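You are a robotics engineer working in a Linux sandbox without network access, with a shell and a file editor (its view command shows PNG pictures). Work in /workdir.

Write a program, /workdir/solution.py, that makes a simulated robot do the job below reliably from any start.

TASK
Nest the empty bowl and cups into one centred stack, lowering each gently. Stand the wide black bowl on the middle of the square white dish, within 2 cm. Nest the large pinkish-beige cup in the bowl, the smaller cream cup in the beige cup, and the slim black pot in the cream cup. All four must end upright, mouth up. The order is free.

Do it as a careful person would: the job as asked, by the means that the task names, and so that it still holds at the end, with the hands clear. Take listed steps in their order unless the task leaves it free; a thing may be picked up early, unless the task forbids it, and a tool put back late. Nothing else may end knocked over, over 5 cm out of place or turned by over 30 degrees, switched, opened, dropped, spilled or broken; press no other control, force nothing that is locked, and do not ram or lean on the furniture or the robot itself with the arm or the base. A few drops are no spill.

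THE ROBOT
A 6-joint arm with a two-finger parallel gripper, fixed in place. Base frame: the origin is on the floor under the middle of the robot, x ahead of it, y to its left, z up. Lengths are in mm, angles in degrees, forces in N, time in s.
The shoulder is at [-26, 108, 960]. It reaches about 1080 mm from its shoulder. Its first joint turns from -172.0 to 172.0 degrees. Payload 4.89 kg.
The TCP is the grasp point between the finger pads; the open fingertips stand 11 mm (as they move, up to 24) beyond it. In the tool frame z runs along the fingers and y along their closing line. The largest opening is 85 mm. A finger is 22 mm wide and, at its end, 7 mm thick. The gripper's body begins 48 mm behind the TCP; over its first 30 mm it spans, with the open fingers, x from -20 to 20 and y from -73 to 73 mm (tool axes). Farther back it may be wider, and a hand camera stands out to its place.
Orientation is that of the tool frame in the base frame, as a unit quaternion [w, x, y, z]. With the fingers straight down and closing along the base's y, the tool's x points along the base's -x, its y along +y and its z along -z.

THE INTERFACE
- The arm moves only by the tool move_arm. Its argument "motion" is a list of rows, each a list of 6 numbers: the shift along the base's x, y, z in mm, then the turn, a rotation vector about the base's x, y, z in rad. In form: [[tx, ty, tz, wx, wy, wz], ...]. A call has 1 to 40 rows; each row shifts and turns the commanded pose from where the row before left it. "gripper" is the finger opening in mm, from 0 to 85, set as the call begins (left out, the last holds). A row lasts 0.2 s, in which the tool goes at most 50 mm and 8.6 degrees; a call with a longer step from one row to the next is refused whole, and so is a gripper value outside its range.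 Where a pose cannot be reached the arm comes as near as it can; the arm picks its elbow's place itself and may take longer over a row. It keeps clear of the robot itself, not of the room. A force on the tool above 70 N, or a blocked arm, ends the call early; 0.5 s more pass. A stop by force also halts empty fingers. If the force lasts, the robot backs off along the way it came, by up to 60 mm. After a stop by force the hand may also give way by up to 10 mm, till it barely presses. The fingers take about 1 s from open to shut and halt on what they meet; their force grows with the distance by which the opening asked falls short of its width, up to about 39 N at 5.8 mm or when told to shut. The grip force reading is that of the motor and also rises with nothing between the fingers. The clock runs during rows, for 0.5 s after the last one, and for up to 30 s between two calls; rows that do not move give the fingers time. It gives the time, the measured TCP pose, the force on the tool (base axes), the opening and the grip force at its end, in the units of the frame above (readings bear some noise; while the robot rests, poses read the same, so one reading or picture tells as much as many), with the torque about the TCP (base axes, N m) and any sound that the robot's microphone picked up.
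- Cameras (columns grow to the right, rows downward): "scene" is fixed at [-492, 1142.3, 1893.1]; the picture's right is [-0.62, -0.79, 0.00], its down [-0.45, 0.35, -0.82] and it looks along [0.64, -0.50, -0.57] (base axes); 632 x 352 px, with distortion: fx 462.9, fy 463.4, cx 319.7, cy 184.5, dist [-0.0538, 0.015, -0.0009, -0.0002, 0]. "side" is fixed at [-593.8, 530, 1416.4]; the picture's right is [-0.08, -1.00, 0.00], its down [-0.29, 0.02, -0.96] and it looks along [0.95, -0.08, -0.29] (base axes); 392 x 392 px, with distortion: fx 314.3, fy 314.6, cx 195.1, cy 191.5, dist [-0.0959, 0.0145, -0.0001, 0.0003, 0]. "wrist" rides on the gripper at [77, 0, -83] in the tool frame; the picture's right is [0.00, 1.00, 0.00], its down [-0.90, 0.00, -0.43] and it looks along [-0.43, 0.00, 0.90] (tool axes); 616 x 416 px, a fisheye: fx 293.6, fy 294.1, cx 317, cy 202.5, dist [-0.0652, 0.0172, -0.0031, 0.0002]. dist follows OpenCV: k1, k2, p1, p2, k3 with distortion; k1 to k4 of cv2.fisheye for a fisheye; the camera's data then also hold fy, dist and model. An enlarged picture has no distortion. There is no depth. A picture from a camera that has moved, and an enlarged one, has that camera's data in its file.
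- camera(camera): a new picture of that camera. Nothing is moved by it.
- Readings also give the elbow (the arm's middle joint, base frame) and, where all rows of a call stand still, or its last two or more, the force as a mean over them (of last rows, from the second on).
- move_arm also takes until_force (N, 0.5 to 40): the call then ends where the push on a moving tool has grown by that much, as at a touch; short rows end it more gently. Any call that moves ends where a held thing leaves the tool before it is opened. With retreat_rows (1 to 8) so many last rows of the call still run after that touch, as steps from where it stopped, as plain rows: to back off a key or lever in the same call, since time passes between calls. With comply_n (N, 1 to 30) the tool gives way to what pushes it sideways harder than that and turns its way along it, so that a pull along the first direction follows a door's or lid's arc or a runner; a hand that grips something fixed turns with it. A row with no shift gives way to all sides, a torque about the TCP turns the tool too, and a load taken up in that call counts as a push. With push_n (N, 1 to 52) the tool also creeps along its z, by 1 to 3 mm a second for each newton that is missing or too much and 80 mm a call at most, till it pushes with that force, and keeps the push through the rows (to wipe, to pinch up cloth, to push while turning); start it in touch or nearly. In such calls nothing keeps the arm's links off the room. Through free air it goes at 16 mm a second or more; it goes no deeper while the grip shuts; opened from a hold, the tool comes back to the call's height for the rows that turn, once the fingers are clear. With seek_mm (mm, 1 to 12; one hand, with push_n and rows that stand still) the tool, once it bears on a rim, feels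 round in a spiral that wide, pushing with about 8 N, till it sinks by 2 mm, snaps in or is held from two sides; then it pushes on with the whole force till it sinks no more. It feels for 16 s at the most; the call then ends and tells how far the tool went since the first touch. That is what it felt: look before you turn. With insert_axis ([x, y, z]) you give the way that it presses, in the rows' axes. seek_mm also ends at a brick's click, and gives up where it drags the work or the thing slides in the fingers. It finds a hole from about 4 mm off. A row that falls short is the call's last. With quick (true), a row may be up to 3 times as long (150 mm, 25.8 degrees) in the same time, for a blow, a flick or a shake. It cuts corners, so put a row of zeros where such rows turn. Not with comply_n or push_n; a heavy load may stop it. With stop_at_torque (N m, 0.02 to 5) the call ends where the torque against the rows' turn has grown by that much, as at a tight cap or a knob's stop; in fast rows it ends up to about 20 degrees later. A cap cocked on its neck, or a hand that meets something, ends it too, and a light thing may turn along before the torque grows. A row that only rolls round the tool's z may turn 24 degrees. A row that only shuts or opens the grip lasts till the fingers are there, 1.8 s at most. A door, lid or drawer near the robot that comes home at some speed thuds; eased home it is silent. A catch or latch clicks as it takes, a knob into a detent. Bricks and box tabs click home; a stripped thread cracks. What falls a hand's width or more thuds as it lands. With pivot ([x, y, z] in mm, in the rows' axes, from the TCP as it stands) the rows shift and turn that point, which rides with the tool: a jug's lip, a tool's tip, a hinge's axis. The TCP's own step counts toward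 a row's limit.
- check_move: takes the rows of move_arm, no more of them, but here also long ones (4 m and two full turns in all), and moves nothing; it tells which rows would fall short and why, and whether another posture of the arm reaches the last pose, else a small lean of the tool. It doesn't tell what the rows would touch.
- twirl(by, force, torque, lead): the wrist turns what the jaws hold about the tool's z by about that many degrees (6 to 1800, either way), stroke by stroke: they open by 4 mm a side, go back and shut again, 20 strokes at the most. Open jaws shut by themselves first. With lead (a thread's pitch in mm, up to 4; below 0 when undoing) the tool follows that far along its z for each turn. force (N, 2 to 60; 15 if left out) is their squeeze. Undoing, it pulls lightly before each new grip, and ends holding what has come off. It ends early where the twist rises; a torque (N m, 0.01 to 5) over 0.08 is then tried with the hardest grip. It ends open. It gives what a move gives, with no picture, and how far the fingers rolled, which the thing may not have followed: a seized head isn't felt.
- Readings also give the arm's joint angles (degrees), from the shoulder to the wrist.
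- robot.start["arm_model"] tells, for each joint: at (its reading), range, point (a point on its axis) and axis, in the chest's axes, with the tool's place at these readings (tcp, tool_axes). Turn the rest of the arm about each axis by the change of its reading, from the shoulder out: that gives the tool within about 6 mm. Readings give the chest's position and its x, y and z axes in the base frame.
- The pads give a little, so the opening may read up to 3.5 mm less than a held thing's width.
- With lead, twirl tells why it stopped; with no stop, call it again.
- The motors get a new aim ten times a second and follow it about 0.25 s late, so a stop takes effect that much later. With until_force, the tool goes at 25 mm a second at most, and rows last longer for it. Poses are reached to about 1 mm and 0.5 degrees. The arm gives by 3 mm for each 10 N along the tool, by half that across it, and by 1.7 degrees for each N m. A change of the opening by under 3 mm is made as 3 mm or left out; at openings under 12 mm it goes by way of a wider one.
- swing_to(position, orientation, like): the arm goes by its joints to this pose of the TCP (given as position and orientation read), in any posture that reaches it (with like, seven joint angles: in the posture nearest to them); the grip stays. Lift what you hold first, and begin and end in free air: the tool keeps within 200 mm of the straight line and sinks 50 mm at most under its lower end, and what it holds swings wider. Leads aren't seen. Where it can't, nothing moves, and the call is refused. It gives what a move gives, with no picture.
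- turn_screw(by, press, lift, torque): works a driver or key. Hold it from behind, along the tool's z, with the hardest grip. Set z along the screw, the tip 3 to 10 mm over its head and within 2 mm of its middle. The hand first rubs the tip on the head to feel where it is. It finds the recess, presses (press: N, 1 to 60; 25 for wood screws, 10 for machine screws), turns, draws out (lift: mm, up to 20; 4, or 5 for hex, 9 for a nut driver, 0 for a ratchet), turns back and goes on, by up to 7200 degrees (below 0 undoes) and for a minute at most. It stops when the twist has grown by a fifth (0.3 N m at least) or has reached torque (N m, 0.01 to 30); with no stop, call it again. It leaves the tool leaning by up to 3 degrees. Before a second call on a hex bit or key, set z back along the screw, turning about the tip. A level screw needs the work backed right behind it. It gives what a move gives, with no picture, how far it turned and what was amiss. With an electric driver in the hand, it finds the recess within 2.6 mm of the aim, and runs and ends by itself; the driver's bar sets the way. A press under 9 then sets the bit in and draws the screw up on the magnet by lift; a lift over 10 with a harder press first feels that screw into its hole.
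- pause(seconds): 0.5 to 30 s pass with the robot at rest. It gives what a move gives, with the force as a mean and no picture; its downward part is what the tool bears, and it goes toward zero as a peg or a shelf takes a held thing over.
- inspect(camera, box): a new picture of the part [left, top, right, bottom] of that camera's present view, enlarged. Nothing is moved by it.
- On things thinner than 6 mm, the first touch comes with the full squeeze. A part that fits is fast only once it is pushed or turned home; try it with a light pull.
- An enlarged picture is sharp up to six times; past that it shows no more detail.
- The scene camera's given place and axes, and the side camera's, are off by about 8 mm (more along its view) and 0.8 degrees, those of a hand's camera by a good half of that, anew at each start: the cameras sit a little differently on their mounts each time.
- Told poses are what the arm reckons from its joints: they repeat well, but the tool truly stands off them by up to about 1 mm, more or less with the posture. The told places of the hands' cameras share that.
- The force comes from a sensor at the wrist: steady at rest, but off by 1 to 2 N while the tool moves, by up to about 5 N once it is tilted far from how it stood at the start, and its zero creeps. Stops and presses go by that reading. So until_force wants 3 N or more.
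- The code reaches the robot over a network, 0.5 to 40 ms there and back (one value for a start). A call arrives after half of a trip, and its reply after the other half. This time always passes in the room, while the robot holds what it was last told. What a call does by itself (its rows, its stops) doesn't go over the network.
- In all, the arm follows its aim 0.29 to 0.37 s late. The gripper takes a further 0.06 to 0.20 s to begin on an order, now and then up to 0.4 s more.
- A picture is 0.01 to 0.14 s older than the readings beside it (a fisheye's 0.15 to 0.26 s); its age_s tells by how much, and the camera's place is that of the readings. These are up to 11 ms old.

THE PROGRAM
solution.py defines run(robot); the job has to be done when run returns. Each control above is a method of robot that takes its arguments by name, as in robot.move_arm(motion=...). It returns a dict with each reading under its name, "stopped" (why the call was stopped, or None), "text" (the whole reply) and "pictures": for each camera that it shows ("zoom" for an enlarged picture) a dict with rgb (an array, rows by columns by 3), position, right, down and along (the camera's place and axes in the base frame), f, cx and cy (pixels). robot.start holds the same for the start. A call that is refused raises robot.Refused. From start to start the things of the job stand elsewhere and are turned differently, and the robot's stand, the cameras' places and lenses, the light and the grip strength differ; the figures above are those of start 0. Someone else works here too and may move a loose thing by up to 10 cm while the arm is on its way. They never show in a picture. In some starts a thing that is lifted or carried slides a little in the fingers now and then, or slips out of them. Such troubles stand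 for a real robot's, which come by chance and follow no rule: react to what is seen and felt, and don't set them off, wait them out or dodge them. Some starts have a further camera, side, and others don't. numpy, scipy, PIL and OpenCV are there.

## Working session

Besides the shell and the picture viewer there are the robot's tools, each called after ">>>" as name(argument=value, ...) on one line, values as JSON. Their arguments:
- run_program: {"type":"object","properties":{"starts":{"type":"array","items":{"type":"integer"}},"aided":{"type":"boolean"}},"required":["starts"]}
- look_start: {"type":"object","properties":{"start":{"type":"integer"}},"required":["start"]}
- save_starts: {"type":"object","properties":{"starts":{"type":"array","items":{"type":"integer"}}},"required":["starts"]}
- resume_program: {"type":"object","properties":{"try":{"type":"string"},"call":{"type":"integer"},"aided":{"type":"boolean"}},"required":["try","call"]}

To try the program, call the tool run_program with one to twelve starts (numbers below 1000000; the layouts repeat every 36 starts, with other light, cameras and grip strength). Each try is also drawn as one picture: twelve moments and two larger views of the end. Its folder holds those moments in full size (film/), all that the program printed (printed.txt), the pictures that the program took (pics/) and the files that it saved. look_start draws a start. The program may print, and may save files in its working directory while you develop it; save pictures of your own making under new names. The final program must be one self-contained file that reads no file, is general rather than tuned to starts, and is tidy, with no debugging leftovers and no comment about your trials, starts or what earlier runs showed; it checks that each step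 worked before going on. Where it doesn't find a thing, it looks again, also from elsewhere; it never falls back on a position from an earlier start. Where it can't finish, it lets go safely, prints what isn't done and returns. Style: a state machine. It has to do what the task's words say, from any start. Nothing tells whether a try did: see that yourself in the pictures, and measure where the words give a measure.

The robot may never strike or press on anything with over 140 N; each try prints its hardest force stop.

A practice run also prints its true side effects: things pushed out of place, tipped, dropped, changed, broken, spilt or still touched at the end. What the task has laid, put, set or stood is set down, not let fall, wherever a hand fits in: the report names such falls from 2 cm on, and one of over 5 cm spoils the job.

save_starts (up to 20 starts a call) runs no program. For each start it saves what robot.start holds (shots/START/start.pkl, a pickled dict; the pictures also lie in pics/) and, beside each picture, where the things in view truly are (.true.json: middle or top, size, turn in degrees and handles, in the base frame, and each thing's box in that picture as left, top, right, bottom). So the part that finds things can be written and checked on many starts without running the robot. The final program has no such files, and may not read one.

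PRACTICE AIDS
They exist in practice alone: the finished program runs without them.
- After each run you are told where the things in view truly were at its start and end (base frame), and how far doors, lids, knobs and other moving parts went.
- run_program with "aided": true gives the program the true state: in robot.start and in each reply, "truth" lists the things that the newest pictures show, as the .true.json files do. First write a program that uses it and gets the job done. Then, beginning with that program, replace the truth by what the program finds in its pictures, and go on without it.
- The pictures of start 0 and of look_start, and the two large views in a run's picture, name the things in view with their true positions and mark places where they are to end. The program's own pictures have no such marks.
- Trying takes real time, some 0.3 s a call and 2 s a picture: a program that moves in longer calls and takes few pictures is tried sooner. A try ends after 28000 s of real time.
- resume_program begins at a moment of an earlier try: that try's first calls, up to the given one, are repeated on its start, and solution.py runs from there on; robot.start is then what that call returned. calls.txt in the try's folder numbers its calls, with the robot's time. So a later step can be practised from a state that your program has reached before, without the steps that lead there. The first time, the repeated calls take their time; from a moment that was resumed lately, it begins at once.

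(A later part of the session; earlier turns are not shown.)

View /workdir/m.png

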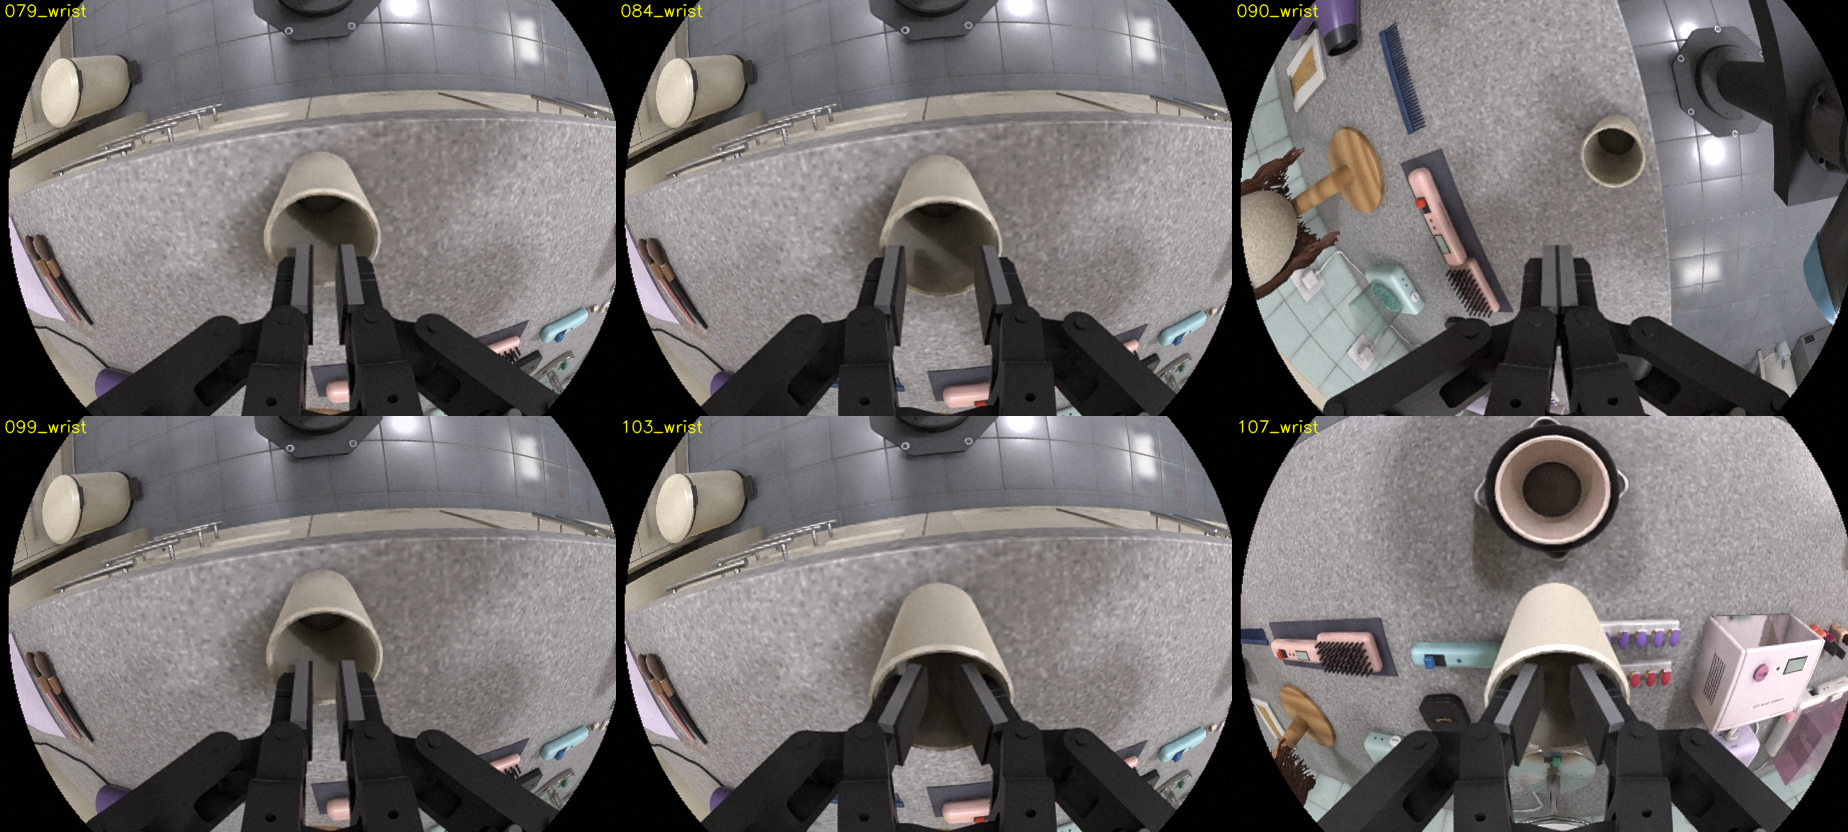

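```bash
cd /workdir && grep -E "slipped|slid in|did not|anew" runs/*/printed.txt runs/*/log.txt 2>/dev/null | grep -v "not as it was" | sed 's/runs\///' | cut -c1-120; ls runs | cut -c1-3 | uniq -c | tr '\n' ' '
```

```text
016_start116/printed.txt:The black bowl did not come to rest on its seat
016_start125/printed.txt:The black bowl has slipped
016_start125/printed.txt:The black bowl has slipped
016_start125/printed.txt:The black bowl has slipped
018_start130/printed.txt:The black pot may not sit well; seating it anew
018_start137/printed.txt:The cream cup has slipped
018_start138/printed.txt:The black pot has slipped
018_start141/printed.txt:The black pot has slid in the fingers; taking it anew
021_start147/printed.txt:The beige cup has slipped
021_start148/printed.txt:The black pot has slipped
021_start151/printed.txt:The black pot has slipped
021_start158/printed.txt:The black bowl has slipped
021_start158/printed.txt:The black pot has slipped
023_start180/printed.txt:The black pot has slipped
023_start183/printed.txt:The beige cup has slipped
023_start189/printed.txt:The beige cup has slipped
023_start189/printed.txt:The beige cup has slipped
029_start252/printed.txt:The cream cup has slipped
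008_start0/log.txt:The cream cup has slipped
008_start0/log.txt:The cream cup has slipped
008_start0/log.txt:The cream cup has slipped
008_start0/log.txt:The cream cup has slipped
008_start0/log.txt:The cream cup has slipped
008_start0/log.txt:The cream cup has slipped
008_start0/log.txt:The cream cup has slipped
008_start1/log.txt:The cream cup has slid in the fingers; taking it anew
008_start1/log.txt:The cream cup did not come to rest on its seat; looking again
008_start1/log.txt:The cream cup has slipped
008_start18/log.txt:The black bowl has slipped
008_start5/log.txt:The black bowl has slipped
008_start5/log.txt:The cream cup has slid in the fingers; taking it anew
009_start14/log.txt:The beige cup has slipped
009_start18/log.txt:The cream cup has slipped
015_start1/log.txt:The black pot has slipped
015_start14/log.txt:The beige cup has slipped
015_start18/log.txt:The beige cup has slipped
015_start24/log.txt:The beige cup has slipped
017_start125/log.txt:The black pot has slipped
026_start46/log.txt:The fingers did not get round the cream cup
026_start46/log.txt:The fingers did not get round the cream cup
026_start46/log.txt:The fingers did not get round the cream cup
026_start46/log.txt:The fingers did not get round the cream cup
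026_start46/log.txt:The fingers did not get round the cream cup
026_start46/log.txt:The fingers did not get round the cream cup
026_start46/log.txt:The fingers did not get round the cream cup
026_start46/log.txt:The fingers did not get round the cream cup
026_start46/log.txt:The fingers did not get round the cream cup
026_start46/log.txt:The fingers did not get round the cream cup
026_start52/log.txt:The fingers did not get round the beige cup
026_start52/log.txt:The fingers did not get round the beige cup
026_start52/log.txt:The fingers did not get round the beige cup
026_start52/log.txt:The fingers did not get round the beige cup
026_start52/log.txt:The fingers did not get round the beige cup
026_start52/log.txt:The fingers did not get round the beige cup
026_start52/log.txt:The fingers did not get round the beige cup
026_start52/log.txt:The fingers did not get round the beige cup
026_start52/log.txt:The fingers did not get round the beige cup
026_start52/log.txt:The fingers did not get round the beige cup
026_start63/log.txt:The fingers did not get round the beige cup
026_start63/log.txt:The fingers did not get round the beige cup
026_start63/log.txt:The fingers did not get round the beige cup
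026_start63/log.txt:The fingers did not get round the beige cup
026_start63/log.txt:The fingers did not get round the beige cup
026_start63/log.txt:The fingers did not get round the beige cup
026_start63/log.txt:The fingers did not get round the beige cup
026_start63/log.txt:The fingers did not get round the beige cup
026_start63/log.txt:The fingers did not get round the beige cup
026_start63/log.txt:The fingers did not get round the beige cup
027_start40/log.txt:The black bowl has slipped
027_start40/log.txt:The beige cup has slipped
027_start40/log.txt:The cream cup has slipped
028_start40/log.txt:The beige cup has slipped
028_start40/log.txt:The cream cup has slipped
      1 003       1 004       1 005       6 006      12 007       4 008       6 009       1 010       1 011      12 012       3 013       3 014       5 015      12 016       2 017      12 018       1 019       1 020      12 021       1 022      12 023       1 024       1 025       4 026       4 027       2 028      12 029 
```

>>> run_program(starts=[289,290,291,292,293,294,295,296,297,299,301,304])

```text
start 289: the program ran to its end; ended at 291 s after 130 calls; force stops 0; side effects: none; picture: runs/030_start289/film.png
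truly, at the start (base frame, mm): tint bowl middle [427.0, 646.0, 910.0], turned -93.0 degrees; pill dish middle [581.0, 425.0, 887.0], turned 93.0 degrees; brush cup middle [433.0, 163.0, 928.0], turned -126.0 degrees; tint bowl top [427.0, 646.0, 885.0], turned -93.0 degrees; dosing cup middle [413.0, 258.0, 918.0], turned 81.0 degrees; brush cup top [433.0, 163.0, 885.0], turned -126.0 degrees; brush pot middle [619.0, 750.0, 930.0], turned 2.0 degrees; dosing cup top [413.0, 258.0, 885.0], turned 81.0 degrees
truly, at the end (base frame, mm): tint bowl middle [581.0, 426.0, 914.0], turned -108.0 degrees; pill dish middle [581.0, 425.0, 887.0], turned 93.0 degrees; brush cup middle [581.0, 425.0, 937.0], turned -114.0 degrees; tint bowl top [581.0, 426.0, 889.0], turned -108.0 degrees; dosing cup middle [580.0, 425.0, 932.0], turned 128.0 degrees; brush cup top [581.0, 425.0, 894.0], turned -114.0 degrees; brush pot middle [581.0, 424.0, 949.0], turned -42.0 degrees; dosing cup top [580.0, 425.0, 899.0], turned 128.0 degrees; nail lamp start button middle [693.0, 615.0, 968.0], slid to -0.0 (shut 0.0, open 3.0); press-on nail holder middle [678.0, 480.0, 894.0], turned -90.0 degrees; press-on nail holder middle [733.0, 480.0, 894.0], turned -90.0 degrees; nail lamp middle [723.0, 660.0, 922.0], turned -90.0 degrees; felt bit middle [698.0, 362.0, 893.0], turned to -0.0 degrees (shut 0.0, open 360.0); make-up mirror head middle [928.0, 380.0, 1090.0], turned to 0.0 degrees (shut 0.0, open 30.0); nail buffer middle [698.0, 273.0, 893.0], turned -90.0 degrees; nail buffer switch middle [698.0, 244.0, 911.0], slid to 0.0 (shut 0.0, open 13.0)
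truly, parts that move: nail lamp start button slides from 0 (shut) to 3 (open) mm: -0 at the start, -0 to -0 on the way, -0 at the end; felt bit turns from 0 (shut) to 360 (open) degrees: -0 at the start, -0 to -0 on the way, -0 at the end; nail buffer switch slides from 0 (shut) to 13 (open) mm: 0 at the start, 0 to 0 on the way, 0 at the end; powder compact lid turns from 0 (shut) to 125 (open) degrees: -0 at the start, -0 to -0 on the way, -0 at the end; brush washer start button slides from 0 (shut) to 3 (open) mm: -0 at the start, -0 to -0 on the way, -0 at the end; heated hair brush switch slides from 0 (shut) to 13 (open) mm: -0 at the start, -0 to -0 on the way, -0 at the end; hair dryer switch slides from 0 (shut) to 13 (open) mm: 0 at the start, 0 to 0 on the way, 0 at the end; safety outlet reset button slides from 0 (shut) to 3 (open) mm: -0 at the start, -0 to -0 on the way, -0 at the end
The black bowl stands 0.8 mm from the middle of the white dish
The beige cup stands 0.6 mm from the middle of the black bowl
The cream cup stands 0.8 mm from the middle of the beige cup
The black pot has slipped
The black pot stands 0.4 mm from the middle of the cream cup
Done: the bowl, both cups and the pot are nested on the dish

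start 290: the program ran to its end; ended at 266 s after 114 calls; force stops 0; side effects: none; picture: runs/030_start290/film.png
truly, at the start (base frame, mm): tint bowl middle [553.0, 567.0, 910.0], turned 40.0 degrees; pill dish middle [503.0, 346.0, 887.0], turned 172.0 degrees; brush cup middle [506.0, 5.0, 928.0], turned 145.0 degrees; tint bowl top [553.0, 567.0, 885.0], turned 40.0 degrees; dosing cup middle [466.0, 177.0, 918.0], turned 86.0 degrees; brush cup top [506.0, 5.0, 885.0], turned 145.0 degrees; brush pot middle [563.0, 780.0, 930.0], turned 130.0 degrees; dosing cup top [466.0, 177.0, 885.0], turned 86.0 degrees; heated hair brush middle [748.0, -30.0, 901.0], turned -90.0 degrees; heated hair brush switch middle [748.0, -121.0, 916.0], slid to -0.0 (shut 0.0, open 13.0); heat mat middle [748.0, -30.0, 881.0], turned -90.0 degrees; nail buffer switch middle [748.0, 194.0, 911.0], slid to 0.0 (shut 0.0, open 13.0); nail buffer middle [748.0, 223.0, 893.0], turned -90.0 degrees; wig stand middle [928.0, -200.0, 1048.0], turned -90.0 degrees; wig middle [936.0, -200.0, 1121.0], turned -90.0 degrees; powder compact lid middle [853.0, 180.0, 895.0], turned to -0.0 degrees (shut 0.0, open 125.0)
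truly, at the end (base frame, mm): tint bowl middle [504.0, 346.0, 914.0], turned 31.0 degrees; pill dish middle [503.0, 346.0, 887.0], turned 172.0 degrees; brush cup middle [504.0, 345.0, 937.0], turned 137.0 degrees; tint bowl top [504.0, 346.0, 889.0], turned 31.0 degrees; dosing cup middle [504.0, 343.0, 932.0], turned 86.0 degrees; brush cup top [504.0, 345.0, 894.0], turned 137.0 degrees; brush pot middle [505.0, 343.0, 949.0], turned 97.0 degrees; dosing cup top [503.0, 343.0, 899.0], turned 86.0 degrees; nail lamp start button middle [743.0, 565.0, 968.0], slid to -0.0 (shut 0.0, open 3.0); press-on nail holder middle [728.0, 430.0, 894.0], turned -90.0 degrees; felt bit middle [748.0, 312.0, 893.0], turned to -0.0 degrees (shut 0.0, open 360.0); press-on nail holder middle [783.0, 430.0, 894.0], turned -90.0 degrees; nail lamp middle [773.0, 610.0, 922.0], turned -90.0 degrees; nail buffer middle [748.0, 223.0, 893.0], turned -90.0 degrees; nail buffer switch middle [748.0, 194.0, 911.0], slid to 0.0 (shut 0.0, open 13.0)
truly, parts that move: heated hair brush switch slides from 0 (shut) to 13 (open) mm: -0 at the start, -0 to -0 on the way, -0 at the end; nail buffer switch slides from 0 (shut) to 13 (open) mm: 0 at the start, 0 to 0 on the way, 0 at the end; powder compact lid turns from 0 (shut) to 125 (open) degrees: -0 at the start, -0 to -0 on the way, -0 at the end; safety outlet test button slides from 0 (shut) to 3 (open) mm: -0 at the start, -0 to -0 on the way, -0 at the end; safety outlet reset button slides from 0 (shut) to 3 (open) mm: -0 at the start, -0 to -0 on the way, -0 at the end; brush washer start button slides from 0 (shut) to 3 (open) mm: -0 at the start, -0 to -0 on the way, -0 at the end; felt bit turns from 0 (shut) to 360 (open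) degrees: -0 at the start, -0 to -0 on the way, -0 at the end; nail lamp start button slides from 0 (shut) to 3 (open) mm: -0 at the start, -0 to -0 on the way, -0 at the end
The black bowl stands 1.4 mm from the middle of the white dish
The beige cup stands 0.7 mm from the middle of the black bowl
The cream cup stands 1.2 mm from the middle of the beige cup
The black pot stands 1.1 mm from the middle of the cream cup
Done: the bowl, both cups and the pot are nested on the dish

start 291: the program ran to its end; ended at 271 s after 115 calls; force stops 0; side effects: none; picture: runs/030_start291/film.png
truly, at the start (base frame, mm): tint bowl middle [531.0, 600.0, 910.0], turned 80.0 degrees; pill dish middle [571.0, 280.0, 887.0], turned 36.0 degrees; brush cup middle [518.0, -38.0, 928.0], turned -91.0 degrees; tint bowl top [531.0, 600.0, 885.0], turned 80.0 degrees; dosing cup middle [457.0, 144.0, 918.0], turned 1.0 degrees; brush cup top [518.0, -38.0, 885.0], turned -91.0 degrees; brush pot middle [621.0, 876.0, 930.0], turned -118.0 degrees; dosing cup top [457.0, 144.0, 885.0], turned 1.0 degrees
truly, at the end (base frame, mm): tint bowl middle [571.0, 281.0, 914.0], turned 75.0 degrees; pill dish middle [572.0, 280.0, 887.0], turned 36.0 degrees; brush cup middle [572.0, 280.0, 937.0], turned -88.0 degrees; tint bowl top [571.0, 281.0, 889.0], turned 75.0 degrees; dosing cup middle [573.0, 279.0, 932.0], turned -4.0 degrees; brush cup top [572.0, 280.0, 894.0], turned -88.0 degrees; brush pot middle [573.0, 278.0, 949.0], turned -162.0 degrees; dosing cup top [573.0, 279.0, 899.0], turned -4.0 degrees; nail buffer switch middle [698.0, 244.0, 911.0], slid to 0.0 (shut 0.0, open 13.0); felt bit middle [698.0, 362.0, 893.0], turned to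 -0.0 degrees (shut 0.0, open 360.0); nail buffer middle [698.0, 273.0, 893.0], turned -90.0 degrees; make-up mirror head middle [928.0, 380.0, 1090.0], turned to 0.0 degrees (shut 0.0, open 30.0); press-on nail holder middle [678.0, 480.0, 894.0], turned -90.0 degrees; press-on nail holder middle [733.0, 480.0, 894.0], turned -90.0 degrees; nail lamp start button middle [693.0, 615.0, 968.0], slid to -0.0 (shut 0.0, open 3.0); powder compact lid middle [803.0, 230.0, 895.0], turned to -0.0 degrees (shut 0.0, open 125.0)
truly, parts that move: nail lamp start button slides from 0 (shut) to 3 (open) mm: -0 at the start, -0 to -0 on the way, -0 at the end; felt bit turns from 0 (shut) to 360 (open) degrees: -0 at the start, -0 to -0 on the way, -0 at the end; nail buffer switch slides from 0 (shut) to 13 (open) mm: 0 at the start, 0 to 0 on the way, 0 at the end; powder compact lid turns from 0 (shut) to 125 (open) degrees: -0 at the start, -0 to -0 on the way, -0 at the end; heated hair brush switch slides from 0 (shut) to 13 (open) mm: -0 at the start, -0 to -0 on the way, -0 at the end; brush washer start button slides from 0 (shut) to 3 (open) mm: -0 at the start, -0 to -0 on the way, -0 at the end; hair dryer switch slides from 0 (shut) to 13 (open) mm: 0 at the start, 0 to 0 on the way, 0 at the end; safety outlet test button slides from 0 (shut) to 3 (open) mm: -0 at the start, -0 to -0 on the way, -0 at the end
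The black bowl stands 1.3 mm from the middle of the white dish
The beige cup stands 0.8 mm from the middle of the black bowl
The cream cup stands 0.4 mm from the middle of the beige cup
The black pot stands 0.4 mm from the middle of the cream cup
Done: the bowl, both cups and the pot are nested on the dish

start 292: the program ran to its end; ended at 218 s after 98 calls; force stops 0; side effects: none; picture: runs/030_start292/film.png
truly, at the start (base frame, mm): tint bowl middle [558.0, 499.0, 910.0], turned -2.0 degrees; pill dish middle [450.0, 357.0, 887.0], turned 94.0 degrees; brush cup middle [613.0, 304.0, 928.0], turned 150.0 degrees; tint bowl top [558.0, 499.0, 885.0], turned -2.0 degrees; dosing cup middle [422.0, 214.0, 918.0], turned 62.0 degrees; brush cup top [613.0, 304.0, 885.0], turned 150.0 degrees; brush pot middle [422.0, 768.0, 930.0], turned 82.0 degrees; dosing cup top [422.0, 214.0, 885.0], turned 62.0 degrees
truly, at the end (base frame, mm): tint bowl middle [449.0, 358.0, 914.0], turned -8.0 degrees; pill dish middle [450.0, 357.0, 887.0], turned 94.0 degrees; brush cup middle [450.0, 358.0, 937.0], turned 157.0 degrees; tint bowl top [449.0, 358.0, 889.0], turned -8.0 degrees; dosing cup middle [450.0, 358.0, 932.0], turned 58.0 degrees; brush cup top [450.0, 358.0, 894.0], turned 157.0 degrees; brush pot middle [451.0, 359.0, 949.0], turned 85.0 degrees; dosing cup top [450.0, 358.0, 899.0], turned 58.0 degrees; felt bit middle [698.0, 412.0, 893.0], turned to -0.0 degrees (shut 0.0, open 360.0); press-on nail holder middle [678.0, 530.0, 894.0], turned -90.0 degrees; nail buffer switch middle [698.0, 294.0, 911.0], slid to 0.0 (shut 0.0, open 13.0); nail buffer middle [698.0, 323.0, 893.0], turned -90.0 degrees; nail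 lamp start button middle [693.0, 665.0, 968.0], slid to -0.0 (shut 0.0, open 3.0); press-on nail holder middle [733.0, 530.0, 894.0], turned -90.0 degrees; nail lamp middle [723.0, 710.0, 922.0], turned -90.0 degrees
truly, parts that move: felt bit turns from 0 (shut) to 360 (open) degrees: -0 at the start, -0 to -0 on the way, -0 at the end; nail lamp start button slides from 0 (shut) to 3 (open) mm: -0 at the start, -0 to -0 on the way, -0 at the end; powder compact lid turns from 0 (shut) to 125 (open) degrees: -0 at the start, -0 to -0 on the way, -0 at the end; brush washer start button slides from 0 (shut) to 3 (open) mm: -0 at the start, -0 to -0 on the way, -0 at the end; nail buffer switch slides from 0 (shut) to 13 (open) mm: 0 at the start, 0 to 0 on the way, 0 at the end; heated hair brush switch slides from 0 (shut) to 13 (open) mm: -0 at the start, -0 to -0 on the way, -0 at the end; hair dryer switch slides from 0 (shut) to 13 (open) mm: 0 at the start, 0 to 0 on the way, 0 at the end; safety outlet test button slides from 0 (shut) to 3 (open) mm: -0 at the start, -0 to -0 on the way, -0 at the end
The black bowl stands 1.1 mm from the middle of the white dish
The beige cup stands 1.0 mm from the middle of the black bowl
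The cream cup stands 0.8 mm from the middle of the beige cup
The black pot stands 1.3 mm from the middle of the cream cup
Done: the bowl, both cups and the pot are nested on the dish

start 293: the program ran to its end; ended at 311 s after 138 calls; force stops 0; side effects: p pot broken; picture: runs/030_start293/film.png
truly, at the start (base frame, mm): tint bowl middle [503.0, 516.0, 910.0], turned 165.0 degrees; pill dish middle [619.0, 306.0, 887.0], turned -108.0 degrees; brush cup middle [483.0, -33.0, 928.0], turned -144.0 degrees; tint bowl top [503.0, 516.0, 885.0], turned 165.0 degrees; dosing cup middle [465.0, 165.0, 918.0], turned 106.0 degrees; brush cup top [483.0, -33.0, 885.0], turned -144.0 degrees; brush pot middle [642.0, 771.0, 930.0], turned -131.0 degrees; dosing cup top [465.0, 165.0, 885.0], turned 106.0 degrees
truly, at the end (base frame, mm): tint bowl middle [619.0, 306.0, 914.0], turned 155.0 degrees; pill dish middle [619.0, 306.0, 887.0], turned -108.0 degrees; brush cup middle [618.0, 304.0, 937.0], turned -140.0 degrees; tint bowl top [619.0, 306.0, 889.0], turned 155.0 degrees; dosing cup middle [617.0, 305.0, 932.0], turned 112.0 degrees; brush cup top [618.0, 304.0, 894.0], turned -140.0 degrees; brush pot middle [-1975.0, 7007.0, -59999.0], turned 26.0 degrees; dosing cup top [617.0, 305.0, 899.0], turned 112.0 degrees
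truly, parts that move: nail lamp start button slides from 0 (shut) to 3 (open) mm: -0 at the start, -0 to -0 on the way, -0 at the end; felt bit turns from 0 (shut) to 360 (open) degrees: -0 at the start, -0 to -0 on the way, -0 at the end; nail buffer switch slides from 0 (shut) to 13 (open) mm: 0 at the start, 0 to 0 on the way, 0 at the end; powder compact lid turns from 0 (shut) to 125 (open) degrees: -0 at the start, -0 to -0 on the way, -0 at the end; brush washer start button slides from 0 (shut) to 3 (open) mm: -0 at the start, -0 to -0 on the way, -0 at the end; heated hair brush switch slides from 0 (shut) to 13 (open) mm: -0 at the start, -0 to -0 on the way, -0 at the end; safety outlet test button slides from 0 (shut) to 3 (open) mm: -0 at the start, -0 to -0 on the way, -0 at the end; safety outlet reset button slides from 0 (shut) to 3 (open) mm: -0 at the start, -0 to -0 on the way, -0 at the end
The black bowl stands 1.1 mm from the middle of the white dish
The beige cup stands 1.8 mm from the middle of the black bowl
The cream cup stands 0.9 mm from the middle of the beige cup
The black pot has slipped
The black pot has slipped
Stopped, because the hand cannot get at the black pot. Not nested: black pot

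start 294: the program ran to its end; ended at 234 s after 105 calls; force stops 0; side effects: none; picture: runs/030_start294/film.png
truly, at the start (base frame, mm): tint bowl middle [522.0, 541.0, 910.0], turned 113.0 degrees; pill dish middle [462.0, 392.0, 887.0], turned -12.0 degrees; brush cup middle [608.0, 234.0, 928.0], turned -162.0 degrees; tint bowl top [522.0, 541.0, 885.0], turned 113.0 degrees; dosing cup middle [427.0, 90.0, 918.0], turned -135.0 degrees; brush cup top [608.0, 234.0, 885.0], turned -162.0 degrees; brush pot middle [495.0, 709.0, 930.0], turned 45.0 degrees; dosing cup top [427.0, 90.0, 885.0], turned -135.0 degrees; nail buffer switch middle [698.0, 244.0, 911.0], slid to 0.0 (shut 0.0, open 13.0); felt bit middle [698.0, 362.0, 893.0], turned to -0.0 degrees (shut 0.0, open 360.0); nail buffer middle [698.0, 273.0, 893.0], turned -90.0 degrees; press-on nail holder middle [678.0, 480.0, 894.0], turned -90.0 degrees; nail lamp start button middle [693.0, 615.0, 968.0], slid to -0.0 (shut 0.0, open 3.0); press-on nail holder middle [733.0, 480.0, 894.0], turned -90.0 degrees
truly, at the end (base frame, mm): tint bowl middle [462.0, 392.0, 914.0], turned 107.0 degrees; pill dish middle [462.0, 392.0, 887.0], turned -12.0 degrees; brush cup middle [463.0, 393.0, 937.0], turned 180.0 degrees; tint bowl top [462.0, 392.0, 889.0], turned 107.0 degrees; dosing cup middle [464.0, 392.0, 932.0], turned -135.0 degrees; brush cup top [463.0, 393.0, 894.0], turned 180.0 degrees; brush pot middle [464.0, 392.0, 949.0], turned 45.0 degrees; dosing cup top [464.0, 392.0, 899.0], turned -135.0 degrees; nail lamp start button middle [693.0, 615.0, 968.0], slid to -0.0 (shut 0.0, open 3.0); press-on nail holder middle [678.0, 480.0, 894.0],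 turned -90.0 degrees; felt bit middle [698.0, 362.0, 893.0], turned to -0.0 degrees (shut 0.0, open 360.0); press-on nail holder middle [733.0, 480.0, 894.0], turned -90.0 degrees; nail lamp middle [723.0, 660.0, 922.0], turned -90.0 degrees; nail buffer middle [698.0, 273.0, 893.0], turned -90.0 degrees; nail buffer switch middle [698.0, 244.0, 911.0], slid to 0.0 (shut 0.0, open 13.0); make-up mirror head middle [928.0, 380.0, 1090.0], turned to 0.0 degrees (shut 0.0, open 30.0)
truly, parts that move: nail buffer switch slides from 0 (shut) to 13 (open) mm: 0 at the start, 0 to 0 on the way, 0 at the end; felt bit turns from 0 (shut) to 360 (open) degrees: -0 at the start, -0 to -0 on the way, -0 at the end; nail lamp start button slides from 0 (shut) to 3 (open) mm: -0 at the start, -0 to -0 on the way, -0 at the end; powder compact lid turns from 0 (shut) to 125 (open) degrees: -0 at the start, -0 to -0 on the way, -0 at the end; brush washer start button slides from 0 (shut) to 3 (open) mm: -0 at the start, -0 to -0 on the way, -0 at the end; heated hair brush switch slides from 0 (shut) to 13 (open) mm: -0 at the start, -0 to -0 on the way, -0 at the end; hair dryer switch slides from 0 (shut) to 13 (open) mm: 0 at the start, 0 to 0 on the way, 0 at the end; safety outlet reset button slides from 0 (shut) to 3 (open) mm: -0 at the start, -0 to -0 on the way, -0 at the end
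The black bowl stands 0.5 mm from the middle of the white dish
The beige cup is not as it was last seen; coming in anew
The beige cup stands 0.9 mm from the middle of the black bowl
The cream cup stands 0.7 mm from the middle of the beige cup
The black pot stands 0.9 mm from the middle of the cream cup
Done: the bowl, both cups and the pot are nested on the dish

start 295: the program ran to its end; ended at 267 s after 115 calls; force stops 0; side effects: none; picture: runs/030_start295/film.png
truly, at the start (base frame, mm): tint bowl middle [447.0, 579.0, 910.0], turned -69.0 degrees; pill dish middle [478.0, 329.0, 887.0], turned 158.0 degrees; brush cup middle [450.0, 41.0, 928.0], turned 173.0 degrees; tint bowl top [447.0, 579.0, 885.0], turned -69.0 degrees; dosing cup middle [417.0, -50.0, 918.0], turned 73.0 degrees; brush cup top [450.0, 41.0, 885.0], turned 173.0 degrees; brush pot middle [606.0, 609.0, 930.0], turned -2.0 degrees; dosing cup top [417.0, -50.0, 885.0], turned 73.0 degrees
truly, at the end (base frame, mm): tint bowl middle [478.0, 328.0, 914.0], turned -73.0 degrees; pill dish middle [478.0, 329.0, 887.0], turned 158.0 degrees; brush cup middle [479.0, 328.0, 937.0], turned 145.0 degrees; tint bowl top [478.0, 328.0, 889.0], turned -73.0 degrees; dosing cup middle [479.0, 327.0, 932.0], turned 74.0 degrees; brush cup top [479.0, 328.0, 894.0], turned 145.0 degrees; brush pot middle [480.0, 328.0, 949.0], turned 2.0 degrees; dosing cup top [479.0, 327.0, 899.0], turned 74.0 degrees; press-on nail holder middle [678.0, 480.0, 894.0], turned -90.0 degrees; felt bit middle [698.0, 362.0, 893.0], turned to -0.0 degrees (shut 0.0, open 360.0); nail lamp start button middle [693.0, 615.0, 968.0], slid to -0.0 (shut 0.0, open 3.0); nail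 buffer switch middle [698.0, 244.0, 911.0], slid to 0.0 (shut 0.0, open 13.0); nail buffer middle [698.0, 273.0, 893.0], turned -90.0 degrees; press-on nail holder middle [733.0, 480.0, 894.0], turned -90.0 degrees; make-up mirror head middle [928.0, 380.0, 1090.0], turned to 0.0 degrees (shut 0.0, open 30.0); nail lamp middle [723.0, 660.0, 922.0], turned -90.0 degrees
truly, parts that move: nail lamp start button slides from 0 (shut) to 3 (open) mm: -0 at the start, -0 to -0 on the way, -0 at the end; felt bit turns from 0 (shut) to 360 (open) degrees: -0 at the start, -0 to -0 on the way, -0 at the end; nail buffer switch slides from 0 (shut) to 13 (open) mm: 0 at the start, 0 to 0 on the way, 0 at the end; powder compact lid turns from 0 (shut) to 125 (open) degrees: -0 at the start, -0 to -0 on the way, -0 at the end; brush washer start button slides from 0 (shut) to 3 (open) mm: -0 at the start, -0 to -0 on the way, -0 at the end; heated hair brush switch slides from 0 (shut) to 13 (open) mm: -0 at the start, -0 to -0 on the way, -0 at the end; hair dryer switch slides from 0 (shut) to 13 (open) mm: 0 at the start, 0 to 0 on the way, 0 at the end; safety outlet test button slides from 0 (shut) to 3 (open) mm: -0 at the start, -0 to -0 on the way, -0 at the end
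The black bowl stands 1.5 mm from the middle of the white dish
The beige cup stands 0.6 mm from the middle of the black bowl
The cream cup has slipped
The cream cup stands 1.1 mm from the middle of the beige cup
The black pot stands 1.6 mm from the middle of the cream cup
Done: the bowl, both cups and the pot are nested on the dish

start 296: the program ran to its end; ended at 335 s after 129 calls; force stops 0; side effects: none; picture: runs/030_start296/film.png
truly, at the start (base frame, mm): tint bowl middle [541.0, 527.0, 910.0], turned 92.0 degrees; pill dish middle [491.0, 327.0, 887.0], turned -43.0 degrees; brush cup middle [372.0, 187.0, 928.0], turned 166.0 degrees; tint bowl top [541.0, 527.0, 885.0], turned 92.0 degrees; dosing cup middle [431.0, 42.0, 918.0], turned -153.0 degrees; brush cup top [372.0, 187.0, 885.0], turned 166.0 degrees; brush pot middle [429.0, 847.0, 930.0], turned 152.0 degrees; dosing cup top [431.0, 42.0, 885.0], turned -153.0 degrees
truly, at the end (base frame, mm): tint bowl middle [492.0, 327.0, 914.0], turned 84.0 degrees; pill dish middle [491.0, 327.0, 887.0], turned -43.0 degrees; brush cup middle [492.0, 327.0, 937.0], turned 158.0 degrees; tint bowl top [492.0, 327.0, 889.0], turned 84.0 degrees; dosing cup middle [493.0, 327.0, 932.0], turned -152.0 degrees; brush cup top [492.0, 327.0, 894.0], turned 158.0 degrees; brush pot middle [493.0, 327.0, 949.0], turned 108.0 degrees; dosing cup top [493.0, 327.0, 899.0], turned -152.0 degrees; felt bit middle [648.0, 362.0, 893.0], turned to -0.0 degrees (shut 0.0, open 360.0); press-on nail holder middle [628.0, 480.0, 894.0], turned -90.0 degrees; nail lamp start button middle [643.0, 615.0, 968.0], slid to -0.0 (shut 0.0, open 3.0); nail buffer switch middle [648.0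, 244.0, 911.0], slid to 0.0 (shut 0.0, open 13.0); nail buffer middle [648.0, 273.0, 893.0], turned -90.0 degrees; press-on nail holder middle [683.0, 480.0, 894.0], turned -90.0 degrees; make-up mirror head middle [878.0, 380.0, 1090.0], turned to 0.0 degrees (shut 0.0, open 30.0); nail lamp middle [673.0, 660.0, 922.0], turned -90.0 degrees
truly, parts that move: nail lamp start button slides from 0 (shut) to 3 (open) mm: -0 at the start, -0 to -0 on the way, -0 at the end; felt bit turns from 0 (shut) to 360 (open) degrees: -0 at the start, -0 to -0 on the way, -0 at the end; nail buffer switch slides from 0 (shut) to 13 (open) mm: 0 at the start, 0 to 0 on the way, 0 at the end; make-up mirror head turns from 0 (shut) to 30 (open) degrees: 0 at the start, 0 to 0 on the way, 0 at the end; powder compact lid turns from 0 (shut) to 125 (open) degrees: -0 at the start, -0 to -0 on the way, -0 at the end; brush washer start button slides from 0 (shut) to 3 (open) mm: -0 at the start, -0 to -0 on the way, -0 at the end; scrub disc turns from 0 (shut) to 360 (open) degrees: -0 at the start, -0 to -0 on the way, -0 at the end; heated hair brush switch slides from 0 (shut) to 13 (open) mm: -0 at the start, -0 to -0 on the way, -0 at the end
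Looking again for the black pot
The black bowl stands 1.1 mm from the middle of the white dish
The beige cup stands 0.7 mm from the middle of the black bowl
The cream cup stands 0.4 mm from the middle of the beige cup
The black pot stands 1.4 mm from the middle of the cream cup
Done: the bowl, both cups and the pot are nested on the dish

start 297: the program ran to its end; ended at 302 s after 133 calls; force stops 0; side effects: none; picture: runs/030_start297/film.png
truly, at the start (base frame, mm): tint bowl middle [528.0, 515.0, 910.0], turned -159.0 degrees; pill dish middle [538.0, 267.0, 887.0], turned -139.0 degrees; brush cup middle [374.0, 243.0, 928.0], turned 20.0 degrees; tint bowl top [528.0, 515.0, 885.0], turned -159.0 degrees; dosing cup middle [399.0, 65.0, 918.0], turned 15.0 degrees; brush cup top [374.0, 243.0, 885.0], turned 20.0 degrees; brush pot middle [425.0, 817.0, 930.0], turned -46.0 degrees; dosing cup top [399.0, 65.0, 885.0], turned 15.0 degrees; nail buffer switch middle [648.0, 194.0, 911.0], slid to 0.0 (shut 0.0, open 13.0); nail buffer middle [648.0, 223.0, 893.0], turned -90.0 degrees; felt bit middle [648.0, 312.0, 893.0], turned to -0.0 degrees (shut 0.0, open 360.0); heated hair brush middle [648.0, -30.0, 901.0], turned -90.0 degrees; heat mat middle [648.0, -30.0, 881.0], turned -90.0 degrees
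truly, at the end (base frame, mm): tint bowl middle [539.0, 267.0, 914.0], turned -173.0 degrees; pill dish middle [538.0, 267.0, 887.0], turned -139.0 degrees; brush cup middle [539.0, 267.0, 937.0], turned 27.0 degrees; tint bowl top [539.0, 267.0, 889.0], turned -173.0 degrees; dosing cup middle [540.0, 267.0, 932.0], turned 19.0 degrees; brush cup top [539.0, 267.0, 894.0], turned 27.0 degrees; brush pot middle [539.0, 267.0, 949.0], turned -78.0 degrees; dosing cup top [540.0, 267.0, 899.0], turned 19.0 degrees; felt bit middle [648.0, 312.0, 893.0], turned to -0.0 degrees (shut 0.0, open 360.0); make-up mirror head middle [878.0, 330.0, 1090.0], turned to 0.0 degrees (shut 0.0, open 30.0); press-on nail holder middle [628.0, 430.0, 894.0], turned -90.0 degrees; nail buffer switch middle [648.0, 194.0, 911.0], slid to 0.0 (shut 0.0, open 13.0); nail buffer middle [648.0, 223.0, 893.0], turned -90.0 degrees; press-on nail holder middle [683.0, 430.0, 894.0], turned -90.0 degrees; nail lamp start button middle [643.0, 565.0, 968.0], slid to -0.0 (shut 0.0, open 3.0); powder compact lid middle [753.0, 180.0, 895.0], turned to -0.0 degrees (shut 0.0, open 125.0)
truly, parts that move: nail buffer switch slides from 0 (shut) to 13 (open) mm: 0 at the start, 0 to 0 on the way, 0 at the end; felt bit turns from 0 (shut) to 360 (open) degrees: -0 at the start, -0 to -0 on the way, -0 at the end; nail lamp start button slides from 0 (shut) to 3 (open) mm: -0 at the start, -0 to -0 on the way, -0 at the end; powder compact lid turns from 0 (shut) to 125 (open) degrees: -0 at the start, -0 to -0 on the way, -0 at the end; make-up mirror head turns from 0 (shut) to 30 (open) degrees: 0 at the start, 0 to 0 on the way, 0 at the end; brush washer start button slides from 0 (shut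) to 3 (open) mm: -0 at the start, -0 to -0 on the way, -0 at the end; heated hair brush switch slides from 0 (shut) to 13 (open) mm: -0 at the start, -0 to -0 on the way, -0 at the end; scrub disc turns from 0 (shut) to 360 (open) degrees: -0 at the start, -0 to -0 on the way, -0 at the end
The black bowl did not come to rest on its seat
The black bowl stands 0.9 mm from the middle of the white dish
The beige cup stands 0.8 mm from the middle of the black bowl
The cream cup has slid in the fingers; taking it anew
The cream cup stands 0.6 mm from the middle of the beige cup
The black pot stands 0.2 mm from the middle of the cream cup
Done: the bowl, both cups and the pot are nested on the dish

start 299: the program ran to its end; ended at 268 s after 114 calls; force stops 0; side effects: none; picture: runs/030_start299/film.png
truly, at the start (base frame, mm): tint bowl middle [447.0, 422.0, 910.0], turned -134.0 degrees; pill dish middle [595.0, 248.0, 887.0], turned 88.0 degrees; brush cup middle [449.0, 163.0, 928.0], turned 72.0 degrees; tint bowl top [447.0, 422.0, 885.0], turned -134.0 degrees; dosing cup middle [423.0, -79.0, 918.0], turned 82.0 degrees; brush cup top [449.0, 163.0, 885.0], turned 72.0 degrees; brush pot middle [612.0, 666.0, 930.0], turned -151.0 degrees; dosing cup top [423.0, -79.0, 885.0], turned 82.0 degrees
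truly, at the end (base frame, mm): tint bowl middle [594.0, 248.0, 914.0], turned -158.0 degrees; pill dish middle [595.0, 248.0, 887.0], turned 88.0 degrees; brush cup middle [596.0, 248.0, 937.0], turned 69.0 degrees; tint bowl top [594.0, 248.0, 889.0], turned -158.0 degrees; dosing cup middle [597.0, 249.0, 932.0], turned 90.0 degrees; brush cup top [596.0, 248.0, 894.0], turned 69.0 degrees; brush pot middle [597.0, 249.0, 949.0], turned 174.0 degrees; dosing cup top [597.0, 249.0, 899.0], turned 90.0 degrees; nail buffer switch middle [698.0, 244.0, 911.0], slid to 0.0 (shut 0.0, open 13.0); nail buffer middle [698.0, 273.0, 893.0], turned -90.0 degrees; felt bit middle [698.0, 362.0, 893.0], turned to -0.0 degrees (shut 0.0, open 360.0); make-up mirror head middle [928.0, 380.0, 1090.0], turned to 0.0 degrees (shut 0.0, open 30.0); powder compact lid middle [803.0, 230.0, 895.0], turned to -0.0 degrees (shut 0.0, open 125.0); press-on nail holder middle [678.0, 480.0, 894.0], turned -90.0 degrees; powder compact middle [803.0, 230.0, 885.0], turned -82.0 degrees; press-on nail holder middle [733.0, 480.0, 894.0], turned -90.0 degrees
truly, parts that move: nail lamp start button slides from 0 (shut) to 3 (open) mm: -0 at the start, -0 to -0 on the way, -0 at the end; felt bit turns from 0 (shut) to 360 (open) degrees: -0 at the start, -0 to -0 on the way, -0 at the end; nail buffer switch slides from 0 (shut) to 13 (open) mm: 0 at the start, 0 to 0 on the way, 0 at the end; powder compact lid turns from 0 (shut) to 125 (open) degrees: -0 at the start, -0 to -0 on the way, -0 at the end; heated hair brush switch slides from 0 (shut) to 13 (open) mm: -0 at the start, -0 to -0 on the way, -0 at the end; brush washer start button slides from 0 (shut) to 3 (open) mm: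 -0 at the start, -0 to -0 on the way, -0 at the end; hair dryer switch slides from 0 (shut) to 13 (open) mm: 0 at the start, 0 to 0 on the way, 0 at the end; safety outlet reset button slides from 0 (shut) to 3 (open) mm: -0 at the start, -0 to -0 on the way, -0 at the end
The black bowl stands 0.7 mm from the middle of the white dish
The beige cup stands 0.4 mm from the middle of the black bowl
The cream cup stands 0.8 mm from the middle of the beige cup
The black pot stands 2.0 mm from the middle of the cream cup
Done: the bowl, both cups and the pot are nested on the dish

start 301: the program ran to its end; ended at 272 s after 126 calls; force stops 0; side effects: none; picture: runs/030_start301/film.png
truly, at the start (base frame, mm): tint bowl middle [629.0, 625.0, 910.0], turned 17.0 degrees; pill dish middle [634.0, 370.0, 887.0], turned 39.0 degrees; brush cup middle [590.0, 209.0, 928.0], turned 65.0 degrees; tint bowl top [629.0, 625.0, 885.0], turned 17.0 degrees; dosing cup middle [474.0, 299.0, 918.0], turned -174.0 degrees; brush cup top [590.0, 209.0, 885.0], turned 65.0 degrees; brush pot middle [556.0, 835.0, 930.0], turned -7.0 degrees; dosing cup top [474.0, 299.0, 885.0], turned -174.0 degrees; heated hair brush switch middle [748.0, -21.0, 916.0], slid to -0.0 (shut 0.0, open 13.0); heated hair brush middle [748.0, 70.0, 901.0], turned -90.0 degrees; heat mat middle [748.0, 70.0, 881.0], turned -90.0 degrees; nail buffer switch middle [748.0, 294.0, 911.0], slid to 0.0 (shut 0.0, open 13.0); wig stand middle [928.0, -100.0, 1048.0], turned -90.0 degrees; comb middle [733.0, -200.0, 883.0], turned -90.0 degrees; nail buffer middle [748.0, 323.0, 893.0], turned -90.0 degrees
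truly, at the end (base frame, mm): tint bowl middle [635.0, 370.0, 914.0], turned 12.0 degrees; pill dish middle [634.0, 370.0, 887.0], turned 39.0 degrees; brush cup middle [636.0, 370.0, 937.0], turned 65.0 degrees; tint bowl top [635.0, 370.0, 889.0], turned 12.0 degrees; dosing cup middle [637.0, 369.0, 932.0], turned -177.0 degrees; brush cup top [636.0, 370.0, 894.0], turned 65.0 degrees; brush pot middle [637.0, 368.0, 949.0], turned -46.0 degrees; dosing cup top [637.0, 369.0, 899.0], turned -177.0 degrees; felt bit middle [748.0, 412.0, 893.0], turned to -0.0 degrees (shut 0.0, open 360.0); press-on nail holder middle [728.0, 530.0, 894.0], turned -90.0 degrees; make-up mirror head middle [978.0, 430.0, 1090.0], turned to 0.0 degrees (shut 0.0, open 30.0); nail buffer switch middle [748.0, 294.0, 911.0], slid to 0.0 (shut 0.0, open 13.0); nail buffer middle [748.0, 323.0, 893.0], turned -90.0 degrees; nail lamp start button middle [743.0, 665.0, 968.0], slid to -0.0 (shut 0.0, open 3.0); press-on nail holder middle [783.0, 530.0, 894.0], turned -90.0 degrees; powder compact lid middle [853.0, 280.0, 895.0], turned to -0.0 degrees (shut 0.0, open 125.0)
truly, parts that move: heated hair brush switch slides from 0 (shut) to 13 (open) mm: -0 at the start, -0 to -0 on the way, -0 at the end; nail buffer switch slides from 0 (shut) to 13 (open) mm: 0 at the start, 0 to 0 on the way, 0 at the end; felt bit turns from 0 (shut) to 360 (open) degrees: -0 at the start, -0 to -0 on the way, -0 at the end; powder compact lid turns from 0 (shut) to 125 (open) degrees: -0 at the start, -0 to -0 on the way, -0 at the end; brush washer start button slides from 0 (shut) to 3 (open) mm: -0 at the start, -0 to -0 on the way, -0 at the end; safety outlet test button slides from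 0 (shut) to 3 (open) mm: -0 at the start, -0 to -0 on the way, -0 at the end; safety outlet reset button slides from 0 (shut) to 3 (open) mm: -0 at the start, -0 to -0 on the way, -0 at the end; nail lamp start button slides from 0 (shut) to 3 (open) mm: -0 at the start, -0 to -0 on the way, -0 at the end
The black bowl stands 2.0 mm from the middle of the white dish
The beige cup stands 0.9 mm from the middle of the black bowl
The cream cup stands 0.2 mm from the middle of the beige cup
The black pot has slid in the fingers; taking it anew
The black pot stands 1.5 mm from the middle of the cream cup
Done: the bowl, both cups and the pot are nested on the dish

start 304: the program ran to its end; ended at 252 s after 114 calls; force stops 0; side effects: none; picture: runs/030_start304/film.png
truly, at the start (base frame, mm): tint bowl middle [551.0, 466.0, 910.0], turned 152.0 degrees; pill dish middle [476.0, 281.0, 887.0], turned 178.0 degrees; brush cup middle [539.0, 103.0, 928.0], turned -136.0 degrees; tint bowl top [551.0, 466.0, 885.0], turned 152.0 degrees; dosing cup middle [582.0, 228.0, 918.0], turned 112.0 degrees; brush cup top [539.0, 103.0, 885.0], turned -136.0 degrees; brush pot middle [571.0, 751.0, 930.0], turned -63.0 degrees; dosing cup top [582.0, 228.0, 885.0], turned 112.0 degrees
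truly, at the end (base frame, mm): tint bowl middle [477.0, 282.0, 914.0], turned 149.0 degrees; pill dish middle [476.0, 281.0, 887.0], turned 178.0 degrees; brush cup middle [478.0, 282.0, 937.0], turned -130.0 degrees; tint bowl top [477.0, 282.0, 889.0], turned 149.0 degrees; dosing cup middle [477.0, 282.0, 932.0], turned 109.0 degrees; brush cup top [478.0, 282.0, 894.0], turned -130.0 degrees; brush pot middle [478.0, 282.0, 949.0], turned -74.0 degrees; dosing cup top [477.0, 282.0, 899.0], turned 109.0 degrees; press-on nail holder middle [678.0, 430.0, 894.0], turned -90.0 degrees; felt bit middle [698.0, 312.0, 893.0], turned to -0.0 degrees (shut 0.0, open 360.0); nail lamp start button middle [693.0, 565.0, 968.0], slid to -0.0 (shut 0.0, open 3.0); nail buffer switch middle [698.0, 194.0, 911.0], slid to 0.0 (shut 0.0, open 13.0); nail buffer middle [698.0, 223.0, 893.0], turned -90.0 degrees; press-on nail holder middle [733.0, 430.0, 894.0], turned -90.0 degrees; make-up mirror head middle [928.0, 330.0, 1090.0], turned to 0.0 degrees (shut 0.0, open 30.0); nail lamp middle [723.0, 610.0, 922.0], turned -90.0 degrees
truly, parts that move: nail lamp start button slides from 0 (shut) to 3 (open) mm: -0 at the start, -0 to -0 on the way, -0 at the end; felt bit turns from 0 (shut) to 360 (open) degrees: -0 at the start, -0 to -0 on the way, -0 at the end; nail buffer switch slides from 0 (shut) to 13 (open) mm: 0 at the start, 0 to 0 on the way, 0 at the end; powder compact lid turns from 0 (shut) to 125 (open) degrees: -0 at the start, -0 to -0 on the way, -0 at the end; brush washer start button slides from 0 (shut) to 3 (open) mm: -0 at the start, -0 to -0 on the way, -0 at the end; heated hair brush switch slides from 0 (shut) to 13 (open) mm: -0 at the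 start, -0 to -0 on the way, -0 at the end; safety outlet test button slides from 0 (shut) to 3 (open) mm: -0 at the start, -0 to -0 on the way, -0 at the end; safety outlet reset button slides from 0 (shut) to 3 (open) mm: -0 at the start, -0 to -0 on the way, -0 at the end
The black bowl stands 1.3 mm from the middle of the white dish
The beige cup stands 1.8 mm from the middle of the black bowl
The cream cup stands 0.9 mm from the middle of the beige cup
The black pot stands 1.1 mm from the middle of the cream cup
Done: the bowl, both cups and the pot are nested on the dish
```

```bash
cd /workdir && cmp solution.py dev/main.py && echo same; cat runs/030_start293/printed.txt; sed -n 85,140p runs/030_start293/calls.txt | cut -c1-200; ls runs/030_start293/pics | grep png | tr '\n' ' '; ls runs/030_start293 runs/030_start293/film
```

```text
same
The black bowl stands 1.1 mm from the middle of the white dish
The beige cup stands 1.8 mm from the middle of the black bowl
The cream cup stands 0.9 mm from the middle of the beige cup
The black pot has slipped
The black pot has slipped
Stopped, because the hand cannot get at the black pot. Not nested: black pot
85 196.7 s camera
86 198.8 s pause
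87 200.0 s move_arm
88 201.0 s move_arm
89 202.9 s move_arm
90 205.5 s move_arm
91 206.8 s move_arm
92 206.8 s camera
93 208.5 s move_arm
94 208.5 s camera
95 212.2 s move_arm
96 214.3 s move_arm
97 216.5 s move_arm
98 216.5 s camera
99 220.3 s move_arm
100 228.9 s move_arm
101 229.9 s move_arm
102 229.9 s camera
103 235.1 s move_arm
104 237.2 s move_arm
105 239.2 s move_arm
106 241.9 s move_arm
107 243.1 s move_arm
108 244.9 s move_arm
109 245.0 s camera
110 246.9 s move_arm
111 246.9 s camera
112 249.4 s move_arm
113 251.4 s move_arm
114 253.7 s move_arm
115 253.7 s camera
116 255.9 s move_arm
117 257.9 s pause
118 259.1 s move_arm
119 262.6 s move_arm
120 262.6 s camera
121 266.0 s move_arm
122 266.0 s camera
123 269.5 s move_arm
124 269.5 s camera
125 276.1 s move_arm
126 276.2 s camera
127 281.4 s move_arm
128 281.4 s camera
129 287.7 s move_arm
130 287.7 s camera
131 292.9 s move_arm
132 292.9 s camera
133 299.2 s move_arm
134 299.2 s camera
135 304.4 s move_arm
136 304.5 s camera
137 310.7 s move_arm
138 310.7 s camera
000_scene.png 000_side.png 000_wrist.png 003_wrist.png 006_wrist.png 009_wrist.png 012_wrist.png 015_wrist.png 018_wrist.png 021_wrist.png 024_wrist.png 026_wrist.png 031_wrist.png 035_wrist.png 046_wrist.png 048_wrist.png 051_wrist.png 053_wrist.png 058_wrist.png 062_wrist.png 072_wrist.png 074_wrist.png 076_wrist.png 079_wrist.png 083_wrist.png 087_wrist.png 097_wrist.png 099_wrist.png 101_wrist.png 103_wrist.png 108_wrist.png 116_wrist.png 118_wrist.png 123_wrist.png 128_wrist.png 136_wrist.png 138_wrist.png 142_wrist.png 148_wrist.png 150_wrist.png 153_wrist.png 155_wrist.png 157_wrist.png 160_wrist.png 162_wrist.png 164_wrist.png 167_wrist.png 169_wrist.png runs/030_start293:
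calls.txt
film
film.png
pics
printed.txt
solution.py

runs/030_start293/film:
00_0s.png
01_17s.png
02_35s.png
03_72s.png
04_92s.png
05_114s.png
06_133s.png
07_160s.png
08_192s.png
09_229s.png
10_269s.png
11_311s.png
```

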